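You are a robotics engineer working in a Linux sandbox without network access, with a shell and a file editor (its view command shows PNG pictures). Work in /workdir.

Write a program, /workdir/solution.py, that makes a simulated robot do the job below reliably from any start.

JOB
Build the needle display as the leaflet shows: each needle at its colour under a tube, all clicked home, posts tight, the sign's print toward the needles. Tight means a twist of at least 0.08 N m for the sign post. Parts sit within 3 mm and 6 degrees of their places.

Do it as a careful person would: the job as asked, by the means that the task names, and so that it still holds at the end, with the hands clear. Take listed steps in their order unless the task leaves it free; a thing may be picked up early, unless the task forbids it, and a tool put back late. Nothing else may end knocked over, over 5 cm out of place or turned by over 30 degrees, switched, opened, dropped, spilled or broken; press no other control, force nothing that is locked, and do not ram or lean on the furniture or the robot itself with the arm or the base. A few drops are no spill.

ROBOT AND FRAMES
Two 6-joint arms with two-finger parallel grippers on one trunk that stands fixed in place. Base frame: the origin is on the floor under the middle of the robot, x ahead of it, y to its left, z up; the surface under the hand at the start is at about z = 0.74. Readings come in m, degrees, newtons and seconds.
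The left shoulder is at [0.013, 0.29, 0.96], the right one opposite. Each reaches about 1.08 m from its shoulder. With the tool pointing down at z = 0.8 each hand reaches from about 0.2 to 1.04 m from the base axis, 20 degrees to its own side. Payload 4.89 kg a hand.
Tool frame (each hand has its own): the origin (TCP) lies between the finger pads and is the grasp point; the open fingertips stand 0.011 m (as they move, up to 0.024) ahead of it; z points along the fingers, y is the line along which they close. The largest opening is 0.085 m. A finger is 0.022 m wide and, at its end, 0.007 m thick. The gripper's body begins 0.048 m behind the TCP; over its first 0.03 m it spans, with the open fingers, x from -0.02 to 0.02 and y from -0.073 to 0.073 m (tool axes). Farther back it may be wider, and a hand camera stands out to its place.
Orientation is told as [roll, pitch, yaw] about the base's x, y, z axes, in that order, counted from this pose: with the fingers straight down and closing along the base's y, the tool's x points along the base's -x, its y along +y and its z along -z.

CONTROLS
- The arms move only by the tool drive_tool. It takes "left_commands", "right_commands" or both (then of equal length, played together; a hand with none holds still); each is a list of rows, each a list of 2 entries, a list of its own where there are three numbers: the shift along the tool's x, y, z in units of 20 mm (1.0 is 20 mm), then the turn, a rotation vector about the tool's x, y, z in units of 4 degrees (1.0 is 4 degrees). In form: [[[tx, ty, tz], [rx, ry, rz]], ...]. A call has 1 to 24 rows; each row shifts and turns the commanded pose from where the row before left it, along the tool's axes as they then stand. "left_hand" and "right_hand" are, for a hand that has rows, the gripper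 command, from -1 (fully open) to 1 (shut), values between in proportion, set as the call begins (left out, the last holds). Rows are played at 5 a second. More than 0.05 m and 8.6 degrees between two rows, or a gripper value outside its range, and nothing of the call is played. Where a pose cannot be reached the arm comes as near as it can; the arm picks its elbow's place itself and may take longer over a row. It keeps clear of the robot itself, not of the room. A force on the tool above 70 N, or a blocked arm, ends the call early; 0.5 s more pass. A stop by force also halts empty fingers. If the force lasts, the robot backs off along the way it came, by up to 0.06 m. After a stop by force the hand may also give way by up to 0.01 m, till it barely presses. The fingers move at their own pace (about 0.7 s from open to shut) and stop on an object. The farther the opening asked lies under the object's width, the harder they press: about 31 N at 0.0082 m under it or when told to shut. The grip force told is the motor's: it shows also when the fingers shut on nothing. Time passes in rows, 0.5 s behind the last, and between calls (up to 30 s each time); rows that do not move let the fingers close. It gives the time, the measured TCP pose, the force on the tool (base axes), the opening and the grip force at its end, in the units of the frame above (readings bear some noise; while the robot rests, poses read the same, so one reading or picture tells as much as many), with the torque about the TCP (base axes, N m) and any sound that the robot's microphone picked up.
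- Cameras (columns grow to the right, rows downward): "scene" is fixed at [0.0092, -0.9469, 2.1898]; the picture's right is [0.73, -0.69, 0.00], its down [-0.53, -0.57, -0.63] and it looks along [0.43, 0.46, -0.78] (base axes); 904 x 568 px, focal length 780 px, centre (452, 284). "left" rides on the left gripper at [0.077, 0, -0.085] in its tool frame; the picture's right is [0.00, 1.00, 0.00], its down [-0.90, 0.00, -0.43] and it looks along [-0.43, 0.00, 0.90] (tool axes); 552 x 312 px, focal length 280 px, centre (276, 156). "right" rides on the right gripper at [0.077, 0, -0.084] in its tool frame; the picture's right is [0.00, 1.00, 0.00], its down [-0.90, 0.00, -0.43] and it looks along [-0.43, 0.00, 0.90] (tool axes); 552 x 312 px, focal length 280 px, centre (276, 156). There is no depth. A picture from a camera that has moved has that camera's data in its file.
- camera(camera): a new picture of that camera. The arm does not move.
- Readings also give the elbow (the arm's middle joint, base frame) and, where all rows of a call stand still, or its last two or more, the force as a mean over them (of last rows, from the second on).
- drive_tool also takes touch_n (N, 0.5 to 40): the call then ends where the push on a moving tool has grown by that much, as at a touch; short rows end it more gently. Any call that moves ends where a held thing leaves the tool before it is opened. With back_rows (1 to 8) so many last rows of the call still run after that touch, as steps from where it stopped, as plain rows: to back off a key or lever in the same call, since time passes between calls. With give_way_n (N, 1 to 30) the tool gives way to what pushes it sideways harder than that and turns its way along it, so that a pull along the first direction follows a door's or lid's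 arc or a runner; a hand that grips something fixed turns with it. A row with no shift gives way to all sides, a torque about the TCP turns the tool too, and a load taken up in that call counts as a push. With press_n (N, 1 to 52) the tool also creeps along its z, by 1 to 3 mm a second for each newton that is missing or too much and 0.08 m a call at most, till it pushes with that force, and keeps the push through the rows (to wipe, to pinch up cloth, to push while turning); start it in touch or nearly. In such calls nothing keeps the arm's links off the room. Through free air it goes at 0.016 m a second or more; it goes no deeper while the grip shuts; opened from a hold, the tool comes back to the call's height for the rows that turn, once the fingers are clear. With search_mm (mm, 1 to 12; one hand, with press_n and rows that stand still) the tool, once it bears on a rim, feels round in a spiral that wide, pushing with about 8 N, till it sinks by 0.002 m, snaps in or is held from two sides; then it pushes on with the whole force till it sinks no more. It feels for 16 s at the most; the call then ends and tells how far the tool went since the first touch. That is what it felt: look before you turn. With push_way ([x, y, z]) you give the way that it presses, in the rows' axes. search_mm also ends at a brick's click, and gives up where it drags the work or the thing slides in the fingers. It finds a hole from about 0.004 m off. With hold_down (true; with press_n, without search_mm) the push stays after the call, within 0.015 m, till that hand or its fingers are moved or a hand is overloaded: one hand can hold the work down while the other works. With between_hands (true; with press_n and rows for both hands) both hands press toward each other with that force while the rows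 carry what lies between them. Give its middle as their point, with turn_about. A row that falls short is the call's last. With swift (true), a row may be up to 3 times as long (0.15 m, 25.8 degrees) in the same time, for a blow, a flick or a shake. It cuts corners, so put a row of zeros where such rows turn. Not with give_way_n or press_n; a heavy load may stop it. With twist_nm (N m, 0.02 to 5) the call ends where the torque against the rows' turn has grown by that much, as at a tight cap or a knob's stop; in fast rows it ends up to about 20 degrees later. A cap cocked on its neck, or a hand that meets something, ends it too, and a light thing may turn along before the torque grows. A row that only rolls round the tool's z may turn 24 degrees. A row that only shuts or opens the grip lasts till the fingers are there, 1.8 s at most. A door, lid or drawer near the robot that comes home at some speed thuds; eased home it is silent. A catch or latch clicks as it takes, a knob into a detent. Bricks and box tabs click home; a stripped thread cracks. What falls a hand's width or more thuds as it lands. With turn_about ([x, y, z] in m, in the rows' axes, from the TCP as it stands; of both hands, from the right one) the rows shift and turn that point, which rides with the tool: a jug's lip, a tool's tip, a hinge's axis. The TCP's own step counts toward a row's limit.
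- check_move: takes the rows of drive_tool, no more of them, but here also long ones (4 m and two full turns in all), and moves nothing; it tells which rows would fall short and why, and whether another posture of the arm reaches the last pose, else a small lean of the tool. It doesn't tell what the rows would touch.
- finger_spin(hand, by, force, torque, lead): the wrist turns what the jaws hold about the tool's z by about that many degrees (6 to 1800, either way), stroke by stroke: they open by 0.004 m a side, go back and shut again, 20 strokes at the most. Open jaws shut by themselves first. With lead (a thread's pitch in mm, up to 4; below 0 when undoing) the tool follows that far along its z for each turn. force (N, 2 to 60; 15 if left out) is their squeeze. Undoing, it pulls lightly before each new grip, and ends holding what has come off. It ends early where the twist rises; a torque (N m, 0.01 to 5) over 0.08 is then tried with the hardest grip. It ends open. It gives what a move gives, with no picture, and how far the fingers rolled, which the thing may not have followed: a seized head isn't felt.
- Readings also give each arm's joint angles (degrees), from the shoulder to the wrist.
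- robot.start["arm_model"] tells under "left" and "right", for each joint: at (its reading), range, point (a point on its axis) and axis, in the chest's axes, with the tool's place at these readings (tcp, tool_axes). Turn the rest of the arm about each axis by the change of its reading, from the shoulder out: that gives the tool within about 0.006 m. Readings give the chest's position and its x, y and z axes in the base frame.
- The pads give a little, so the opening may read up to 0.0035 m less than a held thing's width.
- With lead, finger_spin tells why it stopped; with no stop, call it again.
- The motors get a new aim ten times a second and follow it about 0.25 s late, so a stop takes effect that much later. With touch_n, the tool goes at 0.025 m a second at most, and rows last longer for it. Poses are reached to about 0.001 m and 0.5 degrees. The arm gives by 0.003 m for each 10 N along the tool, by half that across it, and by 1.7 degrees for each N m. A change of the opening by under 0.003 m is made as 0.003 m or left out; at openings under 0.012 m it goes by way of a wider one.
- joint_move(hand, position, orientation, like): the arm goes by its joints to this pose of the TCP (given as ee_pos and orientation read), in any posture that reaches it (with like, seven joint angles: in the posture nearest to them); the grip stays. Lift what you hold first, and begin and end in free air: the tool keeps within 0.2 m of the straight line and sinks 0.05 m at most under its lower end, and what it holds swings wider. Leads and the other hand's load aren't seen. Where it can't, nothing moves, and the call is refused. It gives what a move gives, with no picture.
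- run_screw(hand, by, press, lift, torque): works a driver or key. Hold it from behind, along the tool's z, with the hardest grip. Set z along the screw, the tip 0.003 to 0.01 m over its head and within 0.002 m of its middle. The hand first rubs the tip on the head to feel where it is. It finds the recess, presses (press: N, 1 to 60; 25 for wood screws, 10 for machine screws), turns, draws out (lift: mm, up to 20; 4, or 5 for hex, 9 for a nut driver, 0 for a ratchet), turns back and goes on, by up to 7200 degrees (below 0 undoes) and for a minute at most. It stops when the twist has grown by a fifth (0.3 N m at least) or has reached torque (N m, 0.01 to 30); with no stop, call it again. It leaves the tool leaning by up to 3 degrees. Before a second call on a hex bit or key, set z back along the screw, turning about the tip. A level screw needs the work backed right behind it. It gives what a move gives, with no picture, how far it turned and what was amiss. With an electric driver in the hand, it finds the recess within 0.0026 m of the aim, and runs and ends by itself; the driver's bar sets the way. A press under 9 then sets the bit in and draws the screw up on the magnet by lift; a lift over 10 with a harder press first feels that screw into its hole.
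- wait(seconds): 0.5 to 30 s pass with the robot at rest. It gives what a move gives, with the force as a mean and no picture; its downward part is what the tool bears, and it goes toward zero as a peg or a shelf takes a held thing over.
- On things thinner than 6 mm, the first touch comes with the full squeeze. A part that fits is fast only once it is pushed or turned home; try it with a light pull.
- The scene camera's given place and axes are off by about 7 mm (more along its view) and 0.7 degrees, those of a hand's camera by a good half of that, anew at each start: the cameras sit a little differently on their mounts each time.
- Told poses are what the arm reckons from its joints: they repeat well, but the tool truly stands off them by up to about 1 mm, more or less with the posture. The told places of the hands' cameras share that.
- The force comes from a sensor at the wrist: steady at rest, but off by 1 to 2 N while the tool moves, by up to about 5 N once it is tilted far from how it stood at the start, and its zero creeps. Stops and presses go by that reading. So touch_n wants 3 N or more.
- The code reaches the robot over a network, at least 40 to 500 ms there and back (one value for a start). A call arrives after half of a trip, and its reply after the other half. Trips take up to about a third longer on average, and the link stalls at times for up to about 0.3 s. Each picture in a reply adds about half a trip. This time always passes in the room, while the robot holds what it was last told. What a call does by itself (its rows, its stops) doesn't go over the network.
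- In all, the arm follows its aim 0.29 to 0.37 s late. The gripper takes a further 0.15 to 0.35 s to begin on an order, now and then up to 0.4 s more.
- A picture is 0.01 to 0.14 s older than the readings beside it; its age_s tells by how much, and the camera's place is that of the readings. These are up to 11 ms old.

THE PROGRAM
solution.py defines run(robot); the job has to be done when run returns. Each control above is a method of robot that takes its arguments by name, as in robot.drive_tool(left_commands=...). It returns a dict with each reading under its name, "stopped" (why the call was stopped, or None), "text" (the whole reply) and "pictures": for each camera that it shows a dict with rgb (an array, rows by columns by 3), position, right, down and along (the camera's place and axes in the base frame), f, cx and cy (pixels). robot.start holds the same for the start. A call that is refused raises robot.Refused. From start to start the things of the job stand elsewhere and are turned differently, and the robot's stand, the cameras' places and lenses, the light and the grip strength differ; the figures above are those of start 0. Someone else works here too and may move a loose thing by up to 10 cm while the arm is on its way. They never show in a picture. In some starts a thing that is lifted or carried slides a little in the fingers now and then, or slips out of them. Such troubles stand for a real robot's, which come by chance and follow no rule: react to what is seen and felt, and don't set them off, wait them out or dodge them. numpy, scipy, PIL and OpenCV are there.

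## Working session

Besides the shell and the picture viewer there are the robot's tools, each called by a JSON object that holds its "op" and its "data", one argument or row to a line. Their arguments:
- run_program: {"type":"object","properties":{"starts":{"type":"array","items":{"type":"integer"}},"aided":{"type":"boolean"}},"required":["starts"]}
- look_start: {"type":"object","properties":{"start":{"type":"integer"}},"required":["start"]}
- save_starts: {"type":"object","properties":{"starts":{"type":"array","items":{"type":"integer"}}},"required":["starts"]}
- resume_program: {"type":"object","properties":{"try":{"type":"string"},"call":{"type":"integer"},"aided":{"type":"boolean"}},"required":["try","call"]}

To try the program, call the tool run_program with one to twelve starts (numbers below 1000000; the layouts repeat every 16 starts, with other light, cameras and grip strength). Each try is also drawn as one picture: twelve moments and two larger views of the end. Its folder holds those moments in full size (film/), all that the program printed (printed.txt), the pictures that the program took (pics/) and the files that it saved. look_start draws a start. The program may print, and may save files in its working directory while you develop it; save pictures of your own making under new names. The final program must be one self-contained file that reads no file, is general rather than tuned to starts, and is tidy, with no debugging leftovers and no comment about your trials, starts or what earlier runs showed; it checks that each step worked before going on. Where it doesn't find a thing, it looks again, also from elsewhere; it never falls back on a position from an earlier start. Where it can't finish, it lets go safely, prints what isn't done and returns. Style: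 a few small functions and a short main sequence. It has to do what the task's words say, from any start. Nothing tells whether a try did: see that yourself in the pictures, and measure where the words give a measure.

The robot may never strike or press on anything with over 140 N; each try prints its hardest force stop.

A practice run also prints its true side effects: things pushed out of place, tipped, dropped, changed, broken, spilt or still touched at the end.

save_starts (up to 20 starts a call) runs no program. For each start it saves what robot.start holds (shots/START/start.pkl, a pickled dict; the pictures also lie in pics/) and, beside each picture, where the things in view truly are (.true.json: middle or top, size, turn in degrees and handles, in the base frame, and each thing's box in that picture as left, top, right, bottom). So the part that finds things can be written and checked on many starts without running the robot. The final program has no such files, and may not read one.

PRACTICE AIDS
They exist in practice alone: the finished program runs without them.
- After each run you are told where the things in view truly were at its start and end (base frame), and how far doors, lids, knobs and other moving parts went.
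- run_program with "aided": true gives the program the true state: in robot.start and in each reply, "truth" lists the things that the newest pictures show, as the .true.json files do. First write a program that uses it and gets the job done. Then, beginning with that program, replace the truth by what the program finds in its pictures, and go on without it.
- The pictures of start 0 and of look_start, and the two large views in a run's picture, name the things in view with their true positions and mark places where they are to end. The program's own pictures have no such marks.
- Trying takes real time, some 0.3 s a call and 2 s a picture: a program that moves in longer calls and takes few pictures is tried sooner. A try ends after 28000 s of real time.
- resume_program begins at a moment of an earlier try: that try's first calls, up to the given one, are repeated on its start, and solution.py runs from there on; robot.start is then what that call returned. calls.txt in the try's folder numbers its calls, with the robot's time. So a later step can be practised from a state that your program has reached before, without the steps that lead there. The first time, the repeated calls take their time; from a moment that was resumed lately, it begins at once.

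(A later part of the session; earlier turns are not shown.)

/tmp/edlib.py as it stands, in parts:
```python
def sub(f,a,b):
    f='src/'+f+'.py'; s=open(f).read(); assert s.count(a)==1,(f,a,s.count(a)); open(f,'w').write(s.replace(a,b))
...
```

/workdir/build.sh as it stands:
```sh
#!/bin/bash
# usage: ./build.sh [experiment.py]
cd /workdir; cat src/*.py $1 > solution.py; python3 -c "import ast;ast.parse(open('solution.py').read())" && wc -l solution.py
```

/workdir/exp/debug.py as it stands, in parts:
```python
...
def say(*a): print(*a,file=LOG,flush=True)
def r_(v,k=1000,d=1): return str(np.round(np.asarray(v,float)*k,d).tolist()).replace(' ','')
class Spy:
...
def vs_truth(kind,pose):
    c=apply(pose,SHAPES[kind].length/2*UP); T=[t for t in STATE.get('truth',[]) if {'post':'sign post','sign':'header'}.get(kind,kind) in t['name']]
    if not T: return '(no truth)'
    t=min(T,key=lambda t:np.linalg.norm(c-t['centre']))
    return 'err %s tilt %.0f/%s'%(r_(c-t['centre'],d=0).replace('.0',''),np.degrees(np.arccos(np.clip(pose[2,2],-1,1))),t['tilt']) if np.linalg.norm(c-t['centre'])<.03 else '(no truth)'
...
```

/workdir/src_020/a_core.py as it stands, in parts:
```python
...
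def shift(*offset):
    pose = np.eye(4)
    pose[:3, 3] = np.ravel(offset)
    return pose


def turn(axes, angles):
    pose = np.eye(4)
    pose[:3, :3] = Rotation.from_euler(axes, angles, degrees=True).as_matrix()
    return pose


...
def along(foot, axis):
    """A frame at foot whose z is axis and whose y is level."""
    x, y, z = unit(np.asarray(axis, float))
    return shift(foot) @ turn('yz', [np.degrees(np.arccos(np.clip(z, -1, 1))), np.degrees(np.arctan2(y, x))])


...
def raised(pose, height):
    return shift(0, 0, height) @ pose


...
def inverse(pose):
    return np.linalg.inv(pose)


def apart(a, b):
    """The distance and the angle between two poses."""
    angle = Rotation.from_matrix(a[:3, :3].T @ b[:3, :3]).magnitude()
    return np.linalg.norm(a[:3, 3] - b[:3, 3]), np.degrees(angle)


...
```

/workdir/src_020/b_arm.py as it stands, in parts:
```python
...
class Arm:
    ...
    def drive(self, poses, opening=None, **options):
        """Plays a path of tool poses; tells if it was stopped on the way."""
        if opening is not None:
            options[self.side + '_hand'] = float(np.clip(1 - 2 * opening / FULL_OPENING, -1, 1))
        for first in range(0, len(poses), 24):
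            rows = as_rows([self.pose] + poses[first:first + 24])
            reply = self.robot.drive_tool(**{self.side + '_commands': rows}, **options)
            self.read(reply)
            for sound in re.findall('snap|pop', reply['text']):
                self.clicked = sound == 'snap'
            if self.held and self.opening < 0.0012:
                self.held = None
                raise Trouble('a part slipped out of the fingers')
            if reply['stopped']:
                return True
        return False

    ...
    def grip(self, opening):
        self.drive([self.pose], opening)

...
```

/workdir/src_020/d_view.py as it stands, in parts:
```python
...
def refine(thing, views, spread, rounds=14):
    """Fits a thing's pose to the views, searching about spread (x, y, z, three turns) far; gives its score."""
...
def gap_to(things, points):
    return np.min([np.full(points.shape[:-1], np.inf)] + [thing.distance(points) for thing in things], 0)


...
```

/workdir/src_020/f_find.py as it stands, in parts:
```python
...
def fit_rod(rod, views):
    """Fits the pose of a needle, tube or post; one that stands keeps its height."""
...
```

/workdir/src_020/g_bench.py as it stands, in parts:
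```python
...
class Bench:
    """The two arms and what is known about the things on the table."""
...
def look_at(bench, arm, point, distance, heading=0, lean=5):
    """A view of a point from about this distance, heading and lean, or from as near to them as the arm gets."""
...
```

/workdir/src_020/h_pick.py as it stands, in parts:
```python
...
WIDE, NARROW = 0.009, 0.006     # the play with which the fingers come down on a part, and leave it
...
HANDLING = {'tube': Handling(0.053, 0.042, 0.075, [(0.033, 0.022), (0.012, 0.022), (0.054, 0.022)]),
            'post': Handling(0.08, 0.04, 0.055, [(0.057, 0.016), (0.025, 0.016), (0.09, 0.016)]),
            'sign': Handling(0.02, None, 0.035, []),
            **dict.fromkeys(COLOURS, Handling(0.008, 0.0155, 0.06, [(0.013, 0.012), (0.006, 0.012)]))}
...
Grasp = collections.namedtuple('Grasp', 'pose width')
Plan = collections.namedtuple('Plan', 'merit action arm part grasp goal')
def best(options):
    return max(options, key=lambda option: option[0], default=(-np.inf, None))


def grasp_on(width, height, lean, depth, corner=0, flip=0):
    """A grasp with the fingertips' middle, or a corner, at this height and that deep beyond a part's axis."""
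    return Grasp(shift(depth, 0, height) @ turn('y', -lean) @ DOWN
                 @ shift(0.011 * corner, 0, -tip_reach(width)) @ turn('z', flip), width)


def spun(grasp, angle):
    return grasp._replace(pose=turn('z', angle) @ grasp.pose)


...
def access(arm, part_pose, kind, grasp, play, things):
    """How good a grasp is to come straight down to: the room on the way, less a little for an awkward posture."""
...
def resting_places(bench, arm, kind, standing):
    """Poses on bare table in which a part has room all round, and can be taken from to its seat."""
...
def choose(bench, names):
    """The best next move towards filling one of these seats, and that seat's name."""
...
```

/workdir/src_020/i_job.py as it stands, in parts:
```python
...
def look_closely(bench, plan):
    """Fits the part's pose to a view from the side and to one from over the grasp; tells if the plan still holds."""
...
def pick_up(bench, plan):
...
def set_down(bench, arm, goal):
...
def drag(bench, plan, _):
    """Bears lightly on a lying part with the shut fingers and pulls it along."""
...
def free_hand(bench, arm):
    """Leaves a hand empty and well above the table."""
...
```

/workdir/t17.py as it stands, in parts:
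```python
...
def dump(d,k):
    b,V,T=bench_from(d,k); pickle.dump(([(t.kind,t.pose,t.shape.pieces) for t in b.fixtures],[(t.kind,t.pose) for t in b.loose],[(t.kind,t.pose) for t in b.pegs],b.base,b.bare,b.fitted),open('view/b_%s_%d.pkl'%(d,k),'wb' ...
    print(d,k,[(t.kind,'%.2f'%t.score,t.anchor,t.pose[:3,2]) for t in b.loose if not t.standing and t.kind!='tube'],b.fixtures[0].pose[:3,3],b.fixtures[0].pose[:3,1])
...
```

{"op": "run_program", "data": {
  "starts": [80,82,83,87,88,92],
  "aided": true
}}

```text
start 80: the program ran to its end; ended at 1778 s after 740 calls; force stops 0; side effects: none; picture: runs/020_start80/film.png
truly, at the start (base frame, m): header sign middle [0.705, -0.053, 0.757], turned -76.0 degrees; white sample needle middle [0.84, 0.243, 0.779], turned -83.0 degrees; pink sample needle middle [0.787, 0.214, 0.779], turned -83.0 degrees; yellow sample needle middle [0.845, 0.198, 0.779], turned -83.0 degrees; green sample needle middle [0.776, 0.304, 0.779], turned -83.0 degrees; blue sample needle middle [0.792, 0.17, 0.779], turned -83.0 degrees; purple sample needle middle [0.781, 0.259, 0.779], turned -83.0 degrees; orange sample needle middle [0.835, 0.288, 0.779], turned -83.0 degrees; cover tube middle [0.677, -0.341, 0.752], turned -166.0 degrees; cover tube middle [0.634, -0.391, 0.752], turned -15.0 degrees; cover tube middle [0.689, -0.477, 0.752], turned 179.0 degrees; cover tube middle [0.663, -0.512, 0.752], turned 179.0 degrees; cover tube middle [0.782, -0.288, 0.752], turned 46.0 degrees; cover tube middle [0.799, -0.387, 0.764], turned 99.0 degrees; cover tube middle [0.796, -0.495, 0.764], turned -120.0 degrees; sign post middle [0.954, -0.354, 0.805], turned -69.0 degrees
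truly, at the end (base frame, m): header sign middle [0.877, -0.101, 0.876], turned -90.0 degrees; white sample needle middle [0.834, 0.025, 0.799], turned -94.0 degrees; pink sample needle middle [0.835, -0.017, 0.799], turned -98.0 degrees; yellow sample needle middle [0.835, -0.059, 0.799], turned -131.0 degrees; green sample needle middle [0.835, -0.101, 0.799], turned -110.0 degrees; blue sample needle middle [0.836, -0.143, 0.799], turned -133.0 degrees; purple sample needle middle [0.836, -0.185, 0.799], turned -53.0 degrees; orange sample needle middle [0.837, -0.227, 0.799], turned -111.0 degrees; cover tube middle [0.834, 0.025, 0.802], turned -133.0 degrees; cover tube middle [0.835, -0.017, 0.802], turned -89.0 degrees; cover tube middle [0.837, -0.227, 0.802], turned -128.0 degrees; cover tube middle [0.836, -0.185, 0.802], turned -99.0 degrees; cover tube middle [0.836, -0.143, 0.802], turned -43.0 degrees; cover tube middle [0.835, -0.101, 0.802], turned -119.0 degrees; cover tube middle [0.835, -0.059, 0.802], turned -103.0 degrees; sign post middle [0.876, 0.057, 0.815], turned -40.0 degrees
Setback: the fingers met something on their way down.
cpu 293 rss 355

start 82: the program ran to its end; ended at 1600 s after 678 calls; force stops 0; side effects: none; picture: runs/020_start82/film.png
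truly, at the start (base frame, m): header sign middle [0.708, 0.022, 0.757], turned -78.0 degrees; white sample needle middle [0.903, 0.401, 0.779], turned -70.0 degrees; pink sample needle middle [0.859, 0.36, 0.779], turned -70.0 degrees; yellow sample needle middle [0.919, 0.358, 0.779], turned -70.0 degrees; green sample needle middle [0.827, 0.445, 0.779], turned -70.0 degrees; blue sample needle middle [0.874, 0.318, 0.779], turned -70.0 degrees; purple sample needle middle [0.843, 0.402, 0.779], turned -70.0 degrees; orange sample needle middle [0.888, 0.443, 0.779], turned -70.0 degrees; cover tube middle [0.724, -0.164, 0.752], turned 103.0 degrees; cover tube middle [0.721, -0.2, 0.752], turned -61.0 degrees; cover tube middle [0.782, -0.288, 0.789], turned -90.0 degrees; cover tube middle [0.708, -0.319, 0.752], turned -34.0 degrees; cover tube middle [0.836, -0.16, 0.762], turned -14.0 degrees; cover tube middle [0.904, -0.242, 0.761], turned 158.0 degrees; cover tube middle [0.887, -0.289, 0.752], turned 0.0 degrees; sign post middle [0.95, -0.22, 0.805], turned -90.0 degrees
truly, at the end (base frame, m): header sign middle [0.926, 0.049, 0.876], turned -90.0 degrees; white sample needle middle [0.885, 0.176, 0.799], turned -87.0 degrees; pink sample needle middle [0.885, 0.134, 0.799], turned -84.0 degrees; yellow sample needle middle [0.884, 0.092, 0.799], turned -119.0 degrees; green sample needle middle [0.884, 0.05, 0.799], turned -93.0 degrees; blue sample needle middle [0.884, 0.008, 0.799], turned -121.0 degrees; purple sample needle middle [0.884, -0.034, 0.799], turned -37.0 degrees; orange sample needle middle [0.883, -0.076, 0.799], turned -100.0 degrees; cover tube middle [0.884, 0.008, 0.802], turned 18.0 degrees; cover tube middle [0.884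, -0.034, 0.802], turned 91.0 degrees; cover tube middle [0.885, 0.176, 0.802], turned -57.0 degrees; cover tube middle [0.885, 0.134, 0.802], turned 46.0 degrees; cover tube middle [0.884, 0.092, 0.802], turned -107.0 degrees; cover tube middle [0.884, 0.05, 0.802], turned -120.0 degrees; cover tube middle [0.883, -0.076, 0.802], turned 119.0 degrees; sign post middle [0.925, -0.109, 0.815], turned -72.0 degrees
Setback: the arm was stopped on its way.
Setback: a part slipped out of the fingers.
cpu 183 rss 352

start 83: the program ran to its end; ended at 1960 s after 803 calls; force stops 0; side effects: none; picture: runs/020_start83/film.png
truly, at the start (base frame, m): header sign middle [0.707, -0.057, 0.757], turned -110.0 degrees; white sample needle middle [0.86, 0.27, 0.779], turned -89.0 degrees; pink sample needle middle [0.805, 0.247, 0.779], turned -89.0 degrees; yellow sample needle middle [0.861, 0.225, 0.779], turned -89.0 degrees; green sample needle middle [0.803, 0.337, 0.779], turned -89.0 degrees; blue sample needle middle [0.806, 0.202, 0.779], turned -89.0 degrees; purple sample needle middle [0.804, 0.292, 0.779], turned -89.0 degrees; orange sample needle middle [0.859, 0.315, 0.779], turned -89.0 degrees; cover tube middle [0.63, -0.262, 0.752], turned 112.0 degrees; cover tube middle [0.643, -0.327, 0.752], turned 147.0 degrees; cover tube middle [0.658, -0.391, 0.761], turned 109.0 degrees; cover tube middle [0.717, -0.545, 0.752], turned -136.0 degrees; cover tube middle [0.733, -0.33, 0.764], turned -18.0 degrees; cover tube middle [0.829, -0.406, 0.752], turned 137.0 degrees; cover tube middle [0.763, -0.479, 0.752], turned -86.0 degrees; sign post middle [1.041, -0.214, 0.805], turned -107.0 degrees
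truly, at the end (base frame, m): header sign middle [0.875, -0.05, 0.876], turned -90.0 degrees; white sample needle middle [0.833, 0.076, 0.799], turned -103.0 degrees; pink sample needle middle [0.833, 0.034, 0.799], turned -94.0 degrees; yellow sample needle middle [0.833, -0.008, 0.799], turned -121.0 degrees; green sample needle middle [0.834, -0.05, 0.799], turned -118.0 degrees; blue sample needle middle [0.834, -0.092, 0.799], turned -136.0 degrees; purple sample needle middle [0.834, -0.134, 0.799], turned -118.0 degrees; orange sample needle middle [0.834, -0.176, 0.799], turned -118.0 degrees; cover tube middle [0.834, -0.176, 0.802], turned -59.0 degrees; cover tube middle [0.833, 0.034, 0.802], turned -27.0 degrees; cover tube middle [0.833, 0.076, 0.802], turned 150.0 degrees; cover tube middle [0.834, -0.05, 0.802], turned 152.0 degrees; cover tube middle [0.834, -0.092, 0.802], turned -161.0 degrees; cover tube middle [0.833, -0.008, 0.802], turned 150.0 degrees; cover tube middle [0.834, -0.134, 0.802], turned 44.0 degrees; sign post middle [0.876, -0.207, 0.815], turned -106.0 degrees
Setback: a part slipped out of the fingers.
Setback: the fingers did not get hold of a part.
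Setback: a part slipped out of the fingers.
cpu 266 rss 373

start 87: the program ran to its end; ended at 1872 s after 789 calls; force stops 0; side effects: none; picture: runs/020_start87/film.png
truly, at the start (base frame, m): header sign middle [0.664, -0.056, 0.757], turned -99.0 degrees; white sample needle middle [0.893, 0.276, 0.779], turned -102.0 degrees; pink sample needle middle [0.833, 0.265, 0.779], turned -102.0 degrees; yellow sample needle middle [0.884, 0.231, 0.779], turned -102.0 degrees; green sample needle middle [0.851, 0.353, 0.779], turned -102.0 degrees; blue sample needle middle [0.824, 0.221, 0.779], turned -102.0 degrees; purple sample needle middle [0.842, 0.309, 0.779], turned -102.0 degrees; orange sample needle middle [0.902, 0.32, 0.779], turned -102.0 degrees; cover tube middle [0.766, -0.196, 0.752], turned 117.0 degrees; cover tube middle [0.634, -0.32, 0.752], turned 172.0 degrees; cover tube middle [0.664, -0.401, 0.789], turned -118.0 degrees; cover tube middle [0.671, -0.47, 0.764], turned -100.0 degrees; cover tube middle [0.814, -0.329, 0.752], turned 47.0 degrees; cover tube middle [0.724, -0.407, 0.789], turned -118.0 degrees; cover tube middle [0.831, -0.381, 0.752], turned -126.0 degrees; sign post middle [0.872, -0.278, 0.805], turned -73.0 degrees
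truly, at the end (base frame, m): header sign middle [0.878, -0.05, 0.876], turned -90.0 degrees; white sample needle middle [0.836, 0.076, 0.799], turned -121.0 degrees; pink sample needle middle [0.836, 0.034, 0.799], turned -124.0 degrees; yellow sample needle middle [0.836, -0.008, 0.799], turned -125.0 degrees; green sample needle middle [0.836, -0.05, 0.799], turned -134.0 degrees; blue sample needle middle [0.836, -0.092, 0.799], turned 164.0 degrees; purple sample needle middle [0.836, -0.134, 0.799], turned 175.0 degrees; orange sample needle middle [0.836, -0.176, 0.799], turned -114.0 degrees; cover tube middle [0.836, -0.05, 0.802], turned -106.0 degrees; cover tube middle [0.836, -0.008, 0.802], turned -43.0 degrees; cover tube middle [0.836, 0.034, 0.802], turned -45.0 degrees; cover tube middle [0.836, -0.092, 0.802], turned -134.0 degrees; cover tube middle [0.836, -0.176, 0.802], turned 56.0 degrees; cover tube middle [0.836, 0.076, 0.802], turned -73.0 degrees; cover tube middle [0.836, -0.134, 0.802], turned 75.0 degrees; sign post middle [0.878, 0.108, 0.815], turned -37.0 degrees
Setback: a part slipped out of the fingers.
Setback: the purple tube did not go into its seat.
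cpu 240 rss 363

start 88: the program ran to its end; ended at 1407 s after 589 calls; force stops 0; side effects: none; picture: runs/020_start88/film.png
truly, at the start (base frame, m): header sign middle [0.735, -0.01, 0.757], turned 92.0 degrees; white sample needle middle [0.935, 0.283, 0.779], turned -87.0 degrees; pink sample needle middle [0.88, 0.258, 0.779], turned -87.0 degrees; yellow sample needle middle [0.937, 0.238, 0.779], turned -87.0 degrees; green sample needle middle [0.876, 0.348, 0.779], turned -87.0 degrees; blue sample needle middle [0.882, 0.213, 0.779], turned -87.0 degrees; purple sample needle middle [0.878, 0.303, 0.779], turned -87.0 degrees; orange sample needle middle [0.933, 0.328, 0.779], turned -87.0 degrees; cover tube middle [0.737, -0.248, 0.752], turned -49.0 degrees; cover tube middle [0.691, -0.328, 0.752], turned -72.0 degrees; cover tube middle [0.701, -0.447, 0.752], turned 26.0 degrees; cover tube middle [0.746, -0.521, 0.752], turned -58.0 degrees; cover tube middle [0.83, -0.302, 0.764], turned -42.0 degrees; cover tube middle [0.856, -0.367, 0.789], turned -87.0 degrees; cover tube middle [0.87, -0.492, 0.752], turned -105.0 degrees; sign post middle [0.947, -0.275, 0.805], turned -68.0 degrees
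truly, at the end (base frame, m): header sign middle [0.924, -0.05, 0.876], turned -89.0 degrees; white sample needle middle [0.882, 0.076, 0.799], turned -101.0 degrees; pink sample needle middle [0.882, 0.034, 0.799], turned -102.0 degrees; yellow sample needle middle [0.883, -0.008, 0.799], turned -117.0 degrees; green sample needle middle [0.883, -0.05, 0.799], turned -97.0 degrees; blue sample needle middle [0.884, -0.092, 0.799], turned -133.0 degrees; purple sample needle middle [0.884, -0.134, 0.799], turned -116.0 degrees; orange sample needle middle [0.884, -0.176, 0.799], turned -116.0 degrees; cover tube middle [0.883, -0.05, 0.802], turned 120.0 degrees; cover tube middle [0.882, 0.034, 0.802], turned -107.0 degrees; cover tube middle [0.884, -0.092, 0.802], turned -103.0 degrees; cover tube middle [0.883, -0.008, 0.802], turned -104.0 degrees; cover tube middle [0.884, -0.176, 0.802], turned -119.0 degrees; cover tube middle [0.882, 0.076, 0.802], turned -56.0 degrees; cover tube middle [0.884, -0.134, 0.802], turned 148.0 degrees; sign post middle [0.923, 0.108, 0.815], turned -33.0 degrees
cpu 135 rss 352

start 92: the program ran to its end; ended at 1326 s after 615 calls; force stops 0; side effects: none; picture: runs/020_start92/film.png
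truly, at the start (base frame, m): header sign middle [0.724, -0.023, 0.757], turned 103.0 degrees; white sample needle middle [0.859, 0.301, 0.779], turned -75.0 degrees; pink sample needle middle [0.811, 0.265, 0.779], turned -75.0 degrees; yellow sample needle middle [0.871, 0.257, 0.779], turned -75.0 degrees; green sample needle middle [0.788, 0.352, 0.779], turned -75.0 degrees; blue sample needle middle [0.822, 0.221, 0.779], turned -75.0 degrees; purple sample needle middle [0.8, 0.308, 0.779], turned -75.0 degrees; orange sample needle middle [0.848, 0.344, 0.779], turned -75.0 degrees; cover tube middle [0.732, -0.247, 0.789], turned -90.0 degrees; cover tube middle [0.681, -0.354, 0.752], turned -71.0 degrees; cover tube middle [0.757, -0.428, 0.752], turned -96.0 degrees; cover tube middle [0.718, -0.474, 0.752], turned 139.0 degrees; cover tube middle [0.807, -0.289, 0.764], turned -72.0 degrees; cover tube middle [0.84, -0.329, 0.752], turned -31.0 degrees; cover tube middle [0.785, -0.484, 0.752], turned 157.0 degrees; sign post middle [0.9, -0.274, 0.805], turned -73.0 degrees
truly, at the end (base frame, m): header sign middle [0.876, -0.001, 0.876], turned -90.0 degrees; white sample needle middle [0.834, 0.126, 0.799], turned -87.0 degrees; pink sample needle middle [0.834, 0.084, 0.799], turned -87.0 degrees; yellow sample needle middle [0.834, 0.042, 0.799], turned -103.0 degrees; green sample needle middle [0.834, 0.0, 0.799], turned -90.0 degrees; blue sample needle middle [0.834, -0.042, 0.799], turned -138.0 degrees; purple sample needle middle [0.834, -0.084, 0.799], turned -121.0 degrees; orange sample needle middle [0.834, -0.126, 0.799], turned -101.0 degrees; cover tube middle [0.834, 0.126, 0.802], turned -59.0 degrees; cover tube middle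 [0.834, 0.0, 0.802], turned -103.0 degrees; cover tube middle [0.834, -0.084, 0.802], turned -43.0 degrees; cover tube middle [0.834, 0.042, 0.802], turned -89.0 degrees; cover tube middle [0.834, -0.042, 0.802], turned -149.0 degrees; cover tube middle [0.834, -0.126, 0.802], turned 3.0 degrees; cover tube middle [0.834, 0.084, 0.802], turned -115.0 degrees; sign post middle [0.876, 0.158, 0.815], turned -38.0 degrees
cpu 163 rss 354
```

```bash
cd /workdir && python3 brief.py runs/020_start80 runs/020_start82 runs/020_start83 runs/020_start87 | cut -c1-260
```

```text
== runs/020_start80

#54 survey si68 tu61 tu60 tu60 tu58 tu58 tu57 tu52 po75 po72 or58 pu49 bl36 gr54 ye69 pi53 wh63 [813.9,-101.7] 
#54 orN L|25 m6.9 c.62[-1,1,0] h[0,1,-0] t12.4 S-6.8* H[-1.7,0.7,-0.4] 
#74 puN L|25 m7.0 c.51[0,1,0] h[1,-0,-0] t7.4 P* H[0.6,-0.1,0.2] 
#96 blN L|15 m7.2 c.44[0,1,0] h[0,1,-0] t10.7 S-3.7 P* H[-0.6,0.9,-0.2] 
#114 grN L|15 m7.3 c.43[-1,1,0] h[0,1,-1] t11.2 S-4.4 P* H[-1.3,1.4,-0.7] 
#135 yeN L|15 m7.3 c.59[-0,0,0] h[-1,2,-1] t12.6 S-7.1* H[-1.4,1.1,-0.5] 
#159 piN L|15 m7.4 c.45[-0,0,0] h[0,1,-0] t7.1 P* H[-0.3,0.6,-0.3] 
#180 whN L|15 m7.5 c.48[-0,1,0] h[-0,2,-0] t12.2 S-6.3* H[-1.8,1.1,-0.1] 
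#201 whT R_52 m3.0 c.58[1,-1,0] h[0,-1,1] t13.0 S?-5.6 P* H[-1.5,1.6,0.4] 
#230 piT R~w22:115 m4.6 c.59[1,-1,0] t8.0 
#248 piT R_52 m6.2 c.59[1,-2,0] h[0,0,-1] t10.0 S-6.3* H[-1.3,1.6,-2.3] 
#266 yeT R~w22:90 m4.6 c.55[-0,-1,0] t8.1 
#282 yeT R_38 m7.1 c.60[0,-1,1] h[-0,-1,0] t11.0 S-5.7* H[-0.4,1.4,-0.7] 
#307 grT R~w22:90 m4.5 c.64[0,-1,0] t8.1 
#325 grT R_52 m6.2 c.60[1,-1,0] h[0,-0,-2] t8.5 P* H[-0.9,1.0,-2.5] 
#348 blT R~w22:90 m4.4 c.53[1,-2,0] t7.9 
#364 blT R_52 m6.2 c.59[1,-1,0] h[-0,-0,-0] t10.7 S-6.7* H[-1.1,1.0,-2.0] 
#391 puT R~w75:90 m4.3 c.53[1,-2,0] t8.1 
#407 puT R_52 m6.8 c.62[2,-2,0] h[-0,0,-1] t11.5 S-8.2* H[-0.8,1.8,-2.7] 
#425 orT R~w75:90 m4.4 c.62[3,-2,1] t13.2 
!! #434 pick_up the fingers met something on their way down 
#478 survey si73 tu63 po75 po72 [813.1,-102.3] 
#482 orT R~w75:90 m4.4 c.57[2,-2,1] t10.1 
#500 orT R_52 m6.8 c.60[1,-2,0] h[-0,0,-2] t11.7 S-8.5* H[-0.3,1.1,-2.7] 
#527 leP R|15 m7.3 c.70[1,-2,-0] h[1,-0,-0] t12.9 t11.0 t9.3 t11.2 t10.7 t11.4 t11.0 t6.1 H[0.3,1.9,-0.1] stroke lean 0 rows 25 T. T. T. T. T. T. T. T13 T3 
#625 riP R|15 m7.5 c.66 t12.7 t9.0 t11.2 t11.2 t5.8 H[0.8,1.5,-0.4] stroke lean 0 rows 25 T. T. T. T. T. T. T. T13 T3 
#710 siS R|10 m7.0 c.76[1,-1,-0] h[0,-2,-0] t5.9 t5.9 H[-0.3,0.1,-0.1]
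== runs/020_start82

#53 survey si65 tu66 tu64 tu64 tu63 tu62 tu59 tu54 po76 po71 or67 pu45 bl46 gr53 ye60 pi50 wh55 [863.9,50.0] 
#53 orN L|15 m7.2 c.50[-0,-0,0] h[-1,-0,0] t7.2 P* H[-0.5,-0.5,-0.9] 
#73 puN L|15 m7.2 c.45[1,0,0] h[-1,-1,0] t7.5 P* H[-0.4,-0.5,-0.7] 
#94 blN L|15 m7.4 c.50[0,0,0] h[0,-2,-0] t9.5 S-4.4* H[-0.8,-0.7,-0.9] 
#115 grN L|15 m7.4 c.40[1,0,0] h[-1,-1,0] t7.0 P* H[0.6,-0.7,-3.3] 
#136 yeN L|15 m7.4 c.46[-0,-1,0] h[-1,-1,-0] t7.0 P* H[-0.1,-0.7,-1.3] 
#155 piN L|15 m7.5 c.48[-0,-0,0] h[0,-2,-0] t7.0 P* H[0.1,-0.4,-1.1] 
#175 whN L|15 m7.5 c.40[-1,-1,0] h[-1,-1,-0] t11.0 S-4.3 P* H[-0.7,-0.5,-4.1] 
#201 whT R|35 m7.1 c.37[-1,-1,0] h[-1,-2,0] t12.8 S?-7.3 P* H[-1.8,-0.2,-1.5] 
#226 piT R_38 m6.9 c.54[0,-1,0] h[1,-0,0] t7.1 P S-0.2 P S-1.5* H[0.8,2.1,-1.3] 
#252 yeT R_52 m4.4 c.65[0,-0,2] h[1,-1,1] t12.9 S-7.1* H[-0.8,-1.7,-0.2] 
#273 grT R~w22:90 m4.1 c.67[0,-1,2] t12.1 
#289 grT R_52 m6.2 c.60[-1,0,0] h[1,-1,2] t7.6 P* H[0.4,0.2,0.1] 
#313 blT R~w75:90 m4.1 c.47[0,-1,0] 
!! #326 travel the arm was stopped on its way 
!! #329 free_hand a part slipped out of the fingers 
#369 survey si69 tu68 tu68 tu64 po76 po73 [863.0,49.8] 
#373 blT R_38 m6.9 c.63[-1,-1,2] h[-1,-1,0] t10.9 S-5.9* H[-0.1,0.5,-1.0] 
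#398 puT R_52 m6.2 c.61[-0,-1,0] h[1,-1,2] t13.3 S?-6.3 P* H[0.4,-0.4,-0.4] 
#425 orT R~w22:90 m2.9 c.52[-0,-1,0] t7.7 
#443 orT R_45 m7.1 c.65[-1,-1,3] h[-1,-2,0] t11.0 S?-6.5 P* H[-1.7,-1.7,-2.8] 
#474 leP R|45 m7.0 c.66 t12.9 t10.2 t9.9 t6.8 H[-1.1,-0.4,0.1] stroke lean 0 rows 25 T. T. T. T. T. T. T. T14 T3 
#557 riP R|15 m7.5 c.70[-1,-1,-0] h[-1,-1,-0] t12.9 t6.1 H[-0.9,-1.0,0.0] stroke lean 10 rows 16 T. T. T. T. T. T. T. T. T. T. T. T15 T3 
#645 siS L|35 m6.5 c.68[1,-0,0] h[-1,-1,0] t6.0 t6.0 H[-0.4,-0.1,0.0]
== runs/020_start83

#53 survey si62 tu72 tu68 tu62 tu62 tu60 tu58 tu57 po71 po59 or63 pu50 bl40 gr52 ye70 pi52 wh58 [813.6,-51.3] 
#53 orN L|25 m7.0 c.56[-0,1,0] h[-1,0,-0] t11.3 S-5.7* H[-1.4,0.6,-0.4] 
#76 puN L|15 m7.3 c.42[0,-0,0] h[1,-1,-0] t10.7 S-5.2* H[0.8,-0.4,-0.5] 
#96 blN L|15 m7.3 c.40[-0,1,0] h[-0,0,-0] t6.7 P* H[0.2,-0.1,-0.5] 
#119 grN L|15 m7.4 c.39[-1,0,0] h[-0,1,0] t6.9 P* H[0.3,-0.2,-0.6] 
#140 yeN L|15 m7.4 c.56[-1,1,0] h[1,-0,0] t8.1 P* H[0.8,-0.5,-0.5] 
#158 piN L|15 m7.5 c.52[-1,0,0] 
!! #168 pick_up a part slipped out of the fingers 
#214 survey si69 tu73 tu70 tu63 tu61 tu61 tu59 tu58 po69 po56 pi50 wh59 [812.8,-50.8] 
#214 piN L|35 m6.9 c.45[-1,1,0] h[-0,-0,-1] t11.5 S-6.0* H[-0.5,0.2,-0.5] 
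#234 whN L|15 m7.5 c.47[-0,0,0] h[-1,-1,-0] t7.1 P* H[0.1,-0.0,-1.2] 
#259 whT R_38 m7.2 c.64[-0,-2,1] h[0,0,0] t6.6 P* H[-0.6,1.4,-0.7] 
#282 piT R_52 m6.8 c.57[-0,-1,0] 
!! #292 pick_up the fingers did not get hold of a part 
#337 survey si68 tu70 tu62 tu60 tu59 tu58 tu57 po70 po58 [812.7,-50.8] 
#341 piT R_52 m6.4 c.59[0,-1,1] h[-1,-4,1]/12 t14.8 t14.8 S-8.6 P S?-2.2 P* H[-1.1,-5.0,-3.9] 
#375 yeT R_52 m6.3 c.56[-0,-0,0] h[-0,-0,-0] t5.5 P* H[-0.7,0.9,-1.6] 
#399 grT R_52 m6.1 c.57[0,-1,1] h[0,-1,-0] t9.6 S-4.0 P* H[-1.1,-0.1,-1.9] 
#420 blT R~w75:90 m4.6 c.71[2,-2,0] 
!! #432 travel a part slipped out of the fingers 
#476 survey si69 tu65 tu62 tu58 po68 po57 [812.8,-50.9] 
#480 blT R~w75:90 m4.6 c.68[2,-1,0] t7.8 
#501 blT R_38 m7.0 c.54[0,-1,0] h[-0,-0,1] t11.4 S-6.5* H[0.4,1.1,-1.1] 
#524 puT R~w22:90 m4.3 c.57[0,-1,0] t8.1 
#543 puT R_52 m6.8 c.58[0,-1,0] h[0,-0,0] t11.3 S?-5.0 P* H[-0.7,0.7,-0.6] 
#569 orT R~w22:90 m4.5 c.55[1,-1,2] t9.2 
#587 orT R_52 m6.3 c.57[1,-1,0] h[-0,0,-1] t10.3 S?-4.6 P* H[0.3,1.1,-1.4] 
#616 leP R|25 m7.3 c.64 t13.1 t10.9 t11.1 t11.1 t5.9 H[0.7,1.6,0.1] stroke lean 0 rows 25 T. T. T. T. T. T. T. T13 T3 
#705 riP R|25 m7.3 c.65[1,-1,-0] h[1,0,-0] t13.0 t6.2 H[0.1,0.9,0.2] stroke lean 0 rows 25 T. T. T. T. T. T. T. T13 T3 
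#776 siS R|25 m6.9 c.73[1,0,0] h[0,1,0] t21.2 t20.2 t6.1 H[0.0,0.7,0.1]
== runs/020_start87

#54 survey si72 tu63 tu59 tu56 tu55 tu55 tu53 tu47 po69 po64 or72 pu53 bl43 gr57 ye67 pi57 wh61 [814.3,-49.5] 
#54 orN L|25 m7.0 c.58[-0,-1,0] h[0,-1,-0] t10.6 S-4.9* H[-1.2,1.1,-0.3] 
#74 puN L|15 m7.2 c.50[1,-1,0] h[0,1,-0] t7.4 P* H[0.1,0.5,-1.4] 
#94 blN L|15 m7.3 c.44[-0,-1,0] 
!! #107 pick_up a part slipped out of the fingers 
#153 survey si75 tu63 tu59 tu57 tu55 tu55 tu54 tu47 po67 po61 bl46_[840,227,758] gr57 ye64 pi53 wh65 [814.3,-49.3] 
#153 blN L~w12:90 m3.1 c.54[-1,0,0] t8.5 
#172 blN L_38 m7.2 c.54[0,-1,0] h[0,-0,1] t8.7 P* H[0.5,0.6,1.1] 
#196 grN L|15 m7.4 c.42[-1,-1,0] h[-0,0,0] t7.5 P* H[0.1,0.4,0.0] 
#219 yeN L|15 m7.4 c.58[0,-0,0] h[0,1,-0] t10.8 S-5.3* H[-0.6,0.6,-0.5] 
#240 piN L|15 m7.5 c.44[-1,-1,0] h[-0,0,0] t7.4 P* H[0.3,0.4,-0.2] 
#261 whN L|15 m7.5 c.49[-0,-1,0] h[0,0,-0] t7.2 P* H[-0.0,0.8,-0.6] 
#288 whT R|15 m7.4 c.47[1,0,0] h[1,0,0] t6.7 P* H[-0.2,-0.5,-0.5] 
#314 piT R|15 m7.2 c.49[1,1,0] h[0,1,-0] t11.2 S?-5.6 P* H[-0.7,0.1,-1.3] 
#339 yeT R_38 m6.7 c.57[1,1,0] h[-0,-0,-1] t10.7 S-5.9 P* H[-1.0,-0.8,-2.2] 
#364 grT R_52 m3.6 c.52[1,1,0] h[-0,1,0] t11.8 S-7.1* H[-1.5,-0.1,-1.3] 
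#388 blT R~w75:90 m4.5 c.64[1,1,1] t8.4 
#406 blT R_38 m7.0 c.57[1,-0,0] h[-0,-0,1] t13.0 S-7.7* H[-1.3,-1.5,-0.7] 
#427 puT R~w75:90 m4.3 c.54[2,1,-0] t8.2 
#443 puT R_38 m7.0 c.55[1,0,0] h[-5,-7,0]/15 t31.0 t29.6 S-16.3 P S-5.2 P 
!! NOT HOME [-4.5,-3.9,0.1] 
!! #464 insert the purple tube did not go into its seat t7.5 
#513 survey si71 tu62 tu48 po66 po63 [814.0,-49.2] 
#517 puT R|15 m7.3 c.35[0,1,0] h[-0,-0,0] t11.1 S?-5.6 P* H[0.4,-1.3,-1.6] 
#548 orT R~w75:90 m4.4 c.56[1,2,-0] t7.4 
#564 orT R_45 m6.9 c.56[1,1,0] h[-1,-1,-1] t10.4 S?-6.4 P* H[-2.8,0.3,-3.5] 
#592 leP R|25 m7.3 c.47[2,1,-0] h[2,1,0] t13.0 t6.2 H[0.7,0.1,0.2] stroke lean 0 rows 25 T. T. T. T. T. T. T. T13 T3 
#667 riP R|15 m7.6 c.58 t12.9 t11.2 t11.1 t10.7 t11.2 t10.7 t6.5 H[1.0,-1.0,0.3] stroke lean 0 rows 25 T. T. T. T. T. T. T. T13 T2 
#758 siS R|25 m6.9 c.75[1,1,0] h[-0,1,-1] t20.5 t5.9 t5.9 H[-0.1,0.2,-0.1]
```

```bash
cd /workdir && grep -n -A14 '^#313 choose' runs/020_start82/log.txt | cut -c1-330; echo; grep -A10 '^#425 choose' runs/020_start80/log.txt | cut -c1-250; echo; grep -A10 '^#282 choose' runs/020_start83/log.txt | cut -c1-250; echo;  grep -A10 '^#420 choose' runs/020_start83/log.txt | cut -c1-300; echo; grep -A24 '^#443 choose' runs/020_start87/log.txt | cut -c1-250
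```

```text
126:#313 choose blue_tube right lay_down from [757.0,-157.0,752.0] lie lean 90 w 75 merit 4.1
127-  close 0.47 moved [-0.7,-0.0,0.0] 1.2deg err [0,-1,0] tilt 90/90 
128-   #323 r t780 {'touch_n': 4} off [0.9,-0.7,-0.0] 0.3deg F [1.1,-0.2,0.2] T [0.04,0.15,-0.01] gap 84.2 
129-   #324 r t782 ('grip', 0) off [0.0,0.0,0.3] 0.1deg F [0.8,-0.5,0.3] T [0.08,0.14,0.0] gap 75.7 
130-   #326 r t788 ('grip', None) off [0.5,0.6,-0.9] 0.2deg F [1.3,-0.1,0.0] T [0.03,0.19,-0.01] gap 64.0 row 18: the held thing left the tool
131-  !! #326 travel the arm was stopped on its way
132-  !! #326 lay_down the arm was stopped on its way
133-  !! #326 fill the arm was stopped on its way
134-   #327 l t789 ('grip', 0.024300000000000002) off [0.1,0.1,0.0] 0.0deg F [-0.1,0.3,0.7] T [-0.03,-0.02,0.0] gap 24.6 
135-  !! #329 free_hand a part slipped out of the fingers
136-   #330 r t794 ('grip', 0.0852) off [0.0,0.0,0.1] 0.0deg F [0.9,-0.4,-0.8] T [0.06,0.13,-0.02] gap 85.0 
137-   #349 l t822 ('grip', 0.0852) off [0.0,0.0,0.0] 0.0deg F [-0.2,-0.4,0.3] T [0.07,-0.03,0.01] gap 85.0 
138-#369 survey si69 tu68 tu68 tu64 po76 po73 [863.0,49.8]
139-  inspected
140-#373 choose blue_tube right insert from [794.0,-468.0,752.0] lie lean 38 w 24 merit 6.9

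#425 choose orange_tube right lay_down from [691.0,-447.0,752.0] lie lean 90 w 75 merit 4.4
  close 0.62 moved [1.5,1.1,-0.5] 1.8deg err [3,-2,1] tilt 88/90 
   #434 r t1132 {'touch_n': 4} off [0.1,-1.4,13.2] 0.5deg F [-0.2,-0.5,1.4] T [-0.05,0.03,-0.01] gap 84.5 row 16: TOUCH
  !! #434 pick_up the fingers met something on their way down
  !! #434 lay_down the fingers met something on their way down
  !! #434 fill the fingers met something on their way down
   #435 l t1133 ('grip', 0.0242) off [-0.1,-0.1,0.0] 0.0deg F [-0.1,0.6,-0.1] T [-0.1,0.01,-0.01] gap 24.3 
   #437 r t1135 ('grip', 0.09050000000000001) off [-0.1,0.3,0.3] 0.5deg F [-0.1,0.6,0.9] T [-0.08,0.02,-0.02] gap 84.5 
   #439 r t1138 ('grip', 0.0852) off [0.1,0.0,0.0] 0.0deg F [-0.1,0.2,-0.6] T [-0.05,-0.02,-0.05] gap 84.5 
   #458 l t1166 ('grip', 0.0852) off [0.1,-0.1,0.0] 0.0deg F [0.2,0.2,0.1] T [-0.05,0.03,0.0] gap 85.1 
#478 survey si73 tu63 po75 po72 [813.1,-102.3]

#282 choose pink_tube right insert from [851.0,-384.0,753.0] lie lean 52 w 24 merit 6.8
  base moved [-0.1,-0.1] yaw -0.16
  close 0.57 moved [0.7,0.1,-1.0] 0.3deg err [-0,-1,0] tilt 90/90 
   #291 r t679 {'touch_n': 4} off [-0.3,0.4,-0.0] 0.3deg F [3.6,0.3,1.1] T [0.0,0.31,-0.22] gap 33.3 
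   #292 r t680 ('grip', 0) off [0.0,0.0,-0.1] 0.4deg F [3.2,0.4,0.9] T [0.0,0.28,-0.19] gap 0.0 
  !! #292 pick_up the fingers did not get hold of a part
  !! #292 insert the fingers did not get hold of a part
  !! #292 fill the fingers did not get hold of a part
   #293 l t682 ('grip', 0.024800000000000003) off [-0.3,0.2,0.1] 0.1deg F [-1.2,-0.1,0.2] T [0.01,-0.19,0.01] gap 24.9 
   #295 r t684 ('grip', 0.006) off [0.0,0.0,0.0] 0.0deg F [3.3,0.5,1.0] T [-0.01,0.28,-0.18] gap 5.9 
   #297 r t689 ('grip', 0.0852) off [-0.1,-0.1,-0.2] 0.1deg F [2.7,0.2,0.5] T [0.0,0.26,-0.19] gap 85.1 

#420 choose blue_tube right lay_down from [724.0,-362.0,764.0] lie lean 90 w 75 merit 4.6
  close 0.71 moved [0.8,-0.6,0.0] 0.5deg err [2,-2,0] tilt 90/90 
   #429 r t1039 {'touch_n': 4} off [0.9,-0.4,-0.1] 0.3deg F [0.8,-0.8,0.8] T [0.15,0.11,0.01] gap 84.3 
   #430 r t1042 ('grip', 0) off [0.1,0.0,0.3] 0.1deg F [0.5,-0.7,0.3] T [0.13,0.08,0.01] gap 75.3 
   #431 r t1044 ('grip', None) off [-0.8,-0.2,-0.1] 0.2deg F [0.8,-0.3,-0.1] T [0.06,0.13,0.0] gap 64.4 row 5: the held thing left the tool
  !! #432 travel a part slipped out of the fingers
  !! #432 lay_down a part slipped out of the fingers
  !! #432 fill a part slipped out of the fingers
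   #433 l t1047 ('grip', 0.0911) off [0.1,0.0,-0.1] 0.0deg F [-0.9,-0.4,0.3] T [0.05,-0.14,0.01] gap 85.1 
   #435 r t1050 ('grip', 0.006) off [-0.1,0.0,0.1] 0.0deg F [0.4,-0.5,0.4] T [0.08,0.06,0.0] gap 5.9 
   #437 r t1054 ('grip', 0.0852) off [0.0,0.0,0.0] 0.1deg F [0.5,-0.2,-0.1] T [0.04,0.08,-0.01] gap 85.1 

#443 choose purple_tube right insert from [730.0,-187.0,752.0] lie lean 38 w 24 merit 7.0
  base moved [0.1,0.2] yaw 0.04
  close 0.55 moved [-2.6,0.1,0.0] 0.5deg err [1,0,0] tilt 90/90 
   #451 r t1065 {'touch_n': 4} off [0.3,-0.1,0.5] 0.5deg F [-0.3,-0.1,-2.1] T [-0.23,-0.06,0.02] gap 33.1 
   #452 r t1067 ('grip', 0) off [0.0,0.0,0.2] 0.0deg F [-0.1,0.4,-1.8] T [-0.29,-0.05,0.02] gap 23.9 
  held err [-5,-7,0] tilt 0/15
   #457 r t1079 {'touch_n': 4} off [0.4,-0.5,31.0] 0.1deg F [-1.3,-3.2,1.7] T [-0.03,0.11,0.05] gap 23.9 row 13: TOUCH
   #458 r t1080 {'touch_n': 4} off [0.1,-0.6,29.6] 0.1deg F [-1.4,-4.6,2.3] T [0.03,0.12,0.07] gap 23.9 row 3: TOUCH
   #459 r t1084 {'press_n': 20, 'search_mm': 3} off [-2.2,-4.4,-16.3] 3.3deg F [-1.2,-3.3,4.4] T [0.15,0.14,0.14] gap 23.9 row 3: SANK the right went: [-0.0023, -0.0041, -0.0149]
   #460 r t1087 {'touch_n': 22} off [1.2,-1.4,17.0] 0.7deg F [-0.6,-0.9,3.1] T [0.03,0.06,0.03] gap 23.9 row 11: TOUCH
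   #461 r t1099 {'press_n': 24, 'search_mm': 5} off [-3.4,2.5,-5.2] 7.7deg F [-1.0,-2.1,4.5] T [0.13,0.04,0.05] gap 23.9 row 3: SANK the right went: [-0.003, 0.0017, -0.005]
   #462 r t1102 {'touch_n': 26} off [0.4,-0.2,21.2] 0.1deg F [-1.7,-0.7,7.1] T [0.05,0.18,0.13] gap 23.9 row 12: TOUCH
  !! NOT HOME [-4.5,-3.9,0.1]
  !! #464 insert the purple tube did not go into its seat
  !! #464 fill the purple tube did not go into its seat
   #465 l t1108 ('grip', 0.0242) off [-0.4,0.1,0.3] 0.0deg F [0.3,0.3,-0.7] T [-0.03,0.05,0.01] gap 24.3 
   #471 r t1123 {'touch_n': 3} off [-0.3,0.3,7.5] 0.3deg F [-0.7,-0.5,1.6] T [0.12,-0.04,0.05] gap 23.9 row 17: TOUCH
   #472 r t1124 ('grip', 0.029900000000000003) off [-0.1,0.0,0.0] 0.0deg F [-1.1,-0.6,1.2] T [0.11,-0.06,0.05] gap 30.0 
   #474 r t1128 ('grip', 0.0852) off [0.1,-0.1,0.3] 0.2deg F [-1.2,0.2,0.3] T [0.0,-0.13,-0.03] gap 84.7 
   #493 l t1159 ('grip', 0.0852) off [0.1,0.0,0.0] 0.0deg F [0.1,1.0,-0.6] T [-0.13,0.01,0.0] gap 84.7 
#513 survey si71 tu62 tu48 po66 po63 [814.0,-49.2]
  inspected
#517 choose purple_tube right insert from [734.0,-217.0,810.0] stand lean 15 w 24 merit 7.3
  base moved [1.2,0.9] yaw 0.01
  close 0.35 moved [-0.1,-0.1,0.0] 0.0deg err [0,1,0] tilt 0/0 
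```

```bash
cd /workdir && cat edlib.py && python3 - <<'E'
from edlib import *
sub('b_arm',"""            if self.held and self.opening < 0.0012:
""","""            if self.held and 'left the tool' in reply['text']:
                self.grip(0)
            if self.held and self.opening < 0.0012:
""")
E
cat > exp/e11.py <<'E'

# practice only: tries the drag on a needle, a tube and a post
_survey=survey
def lay(bench,name):
    plan,name=choose(bench,[name]); part=plan.part; arm=plan.arm
    grasp=spun(grasp_on(2*part.shape.radius,HANDLING[part.kind].standing,45,.003),0)
    merit,angle=best((access(arm,part.pose,part.kind,spun(grasp,a),WIDE,bench.things(part)),a) for a in part.spins)
    plan=plan._replace(grasp=spun(grasp,angle),merit=merit); look_closely(bench,plan); pick_up(bench,plan)
    g=Grasp(inverse(arm.held.pose),arm.opening)
    for pose,a in itertools.product(resting_places(bench,arm,part.kind,False),part.spins):
        if access(arm,raised(pose,.008),part.kind,spun(g,a),NARROW,bench.things())>.002:
            set_down(bench,arm,pose@turn('z',a)); return arm,bench.loose[-1]
def test(bench,arm,part,pulls):
    h,w=HANDLING[part.kind].holds[0]
    for pull,(lean,flip,aside) in pulls:
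        part.pose=along(part.pose[:3,3],part.pose[:3,2])
        for fl in (flip,flip+180):
            touch=Grasp(shift(0,aside,0)@grasp_on(0,h-.003,lean,-w/2,np.sign(90-lean),fl).pose,0)
            if access(arm,part.pose,part.kind,touch,0,bench.things(part))>-1: break
        else: say('no access',pull,lean,flip); continue
        plan=Plan(0,drag,arm,part,touch,part.pose@shift(pull))
        look_closely(bench,plan); plan=plan._replace(goal=part.pose@shift(pull)); before=part.pose
        drag(bench,plan,None)
        part.pose=plan.goal; plan=plan._replace(merit=0)
        views=[look_at(bench,arm,part.anchor,.2,hd,15) for hd in (0,50)]
        refine(part,views,[.006,.006,0,0,0,8]); fit_rod(part,views)
        say('DRAG',part.kind,r_(pull),lean,flip,aside,'went',r_((inverse(before)@part.pose)[:3,3]),'%.0fdeg'%apart(before,part.pose)[1],'score %.2f'%part.score,vs_truth(part.kind,part.pose))
def run(robot):
    global survey
    bench=Bench(Spy(robot)); _survey(bench,[0]); survey=lambda *a:None
    P=[((0,0,.02),(90,0,0)),((0,0,-.04),(70,0,0)),((0,.01,0),(90,0,0)),((0,-.005,.02),(90,90,.007)),((0,.005,-.02),(110,0,0))]
    try:
        for name in ('orange needle','left post'):
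            try: test(bench,*lay(bench,name),P)
            except Trouble as e: say('trouble',e); [free_hand(bench,a) for a in bench.arms]
        things=lambda t:gap_to(bench.things(t),t.outline).min()
        tube=max((t for t in bench.loose if t.kind=='tube' and t.on_table),key=things)
        test(bench,bench.arms[1],tube,P)
    finally: pickle.dump(SHOTS,open('shots.pkl','wb'))
E
./build.sh "exp/debug.py exp/e11.py"
```

```text
def sub(f,a,b):
    f='src/'+f+'.py'; s=open(f).read(); assert s.count(a)==1,(f,a,s.count(a)); open(f,'w').write(s.replace(a,b))
def between(f,a,b,new):
    f='src/'+f+'.py'; s=open(f).read(); i=s.index(a); j=s.index(b,i) if b else len(s); open(f,'w').write(s[:i]+new+s[j:])
1571 solution.py
```

{"op": "run_program", "data": {
  "starts": [8],
  "aided": true
}}

```text
start 8: the program crashed; ended at 525 s after 203 calls; force stops 0; side effects: none; picture: runs/021_start8/film.png
truly, at the start (base frame, m): header sign middle [0.735, -0.01, 0.757], turned 92.0 degrees; white sample needle middle [0.935, 0.283, 0.779], turned -87.0 degrees; pink sample needle middle [0.88, 0.258, 0.779], turned -87.0 degrees; yellow sample needle middle [0.937, 0.238, 0.779], turned -87.0 degrees; green sample needle middle [0.876, 0.348, 0.779], turned -87.0 degrees; blue sample needle middle [0.882, 0.213, 0.779], turned -87.0 degrees; purple sample needle middle [0.878, 0.303, 0.779], turned -87.0 degrees; orange sample needle middle [0.933, 0.328, 0.779], turned -87.0 degrees; cover tube middle [0.737, -0.248, 0.752], turned -49.0 degrees; cover tube middle [0.691, -0.328, 0.752], turned -72.0 degrees; cover tube middle [0.701, -0.447, 0.752], turned 26.0 degrees; cover tube middle [0.746, -0.521, 0.752], turned -58.0 degrees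; cover tube middle [0.83, -0.302, 0.764], turned -42.0 degrees; cover tube middle [0.856, -0.367, 0.789], turned -87.0 degrees; cover tube middle [0.87, -0.492, 0.752], turned -105.0 degrees; sign post middle [0.947, -0.275, 0.805], turned -68.0 degrees
truly, at the end (base frame, m): header sign middle [0.735, -0.01, 0.757], turned 92.0 degrees; white sample needle middle [0.934, 0.283, 0.779], turned -87.0 degrees; pink sample needle middle [0.879, 0.258, 0.779], turned -87.0 degrees; yellow sample needle middle [0.936, 0.238, 0.779], turned -87.0 degrees; green sample needle middle [0.875, 0.348, 0.779], turned -87.0 degrees; blue sample needle middle [0.881, 0.213, 0.779], turned -87.0 degrees; purple sample needle middle [0.877, 0.303, 0.779], turned -87.0 degrees; orange sample needle middle [0.697, 0.24, 0.767], turned -20.0 degrees; cover tube middle [0.737, -0.248, 0.752], turned -49.0 degrees; cover tube middle [0.691, -0.328, 0.752], turned -72.0 degrees; cover tube middle [0.701, -0.447, 0.752], turned 26.0 degrees; cover tube middle [0.751, -0.526, 0.752], turned 31.0 degrees; cover tube middle [0.83, -0.302, 0.764], turned -42.0 degrees; cover tube middle [0.856, -0.367, 0.789], turned -87.0 degrees; cover tube middle [0.87, -0.492, 0.752], turned -105.0 degrees; sign post middle [1.0, -0.42, 0.748], turned 119.0 degrees
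Traceback (most recent call last):
  File "solution.py", line 1570, in run
    test(bench,bench.arms[1],tube,P)
    ~~~~^^^^^^^^^^^^^^^^^^^^^^^^^^^^
  File "solution.py", line 1554, in test
    look_closely(bench,plan); plan=plan._replace(goal=part.pose@shift(pull)); before=part.pose
    ~~~~~~~~~~~~^^^^^^^^^^^^
  File "solution.py", line 1508, in g
    try: r=f(*a,**k)
           ~^^^^^^^^
  File "solution.py", line 1188, in look_closely
    raise Trouble('a part is not where it was')
<run_path>.Trouble: a part is not where it was
```

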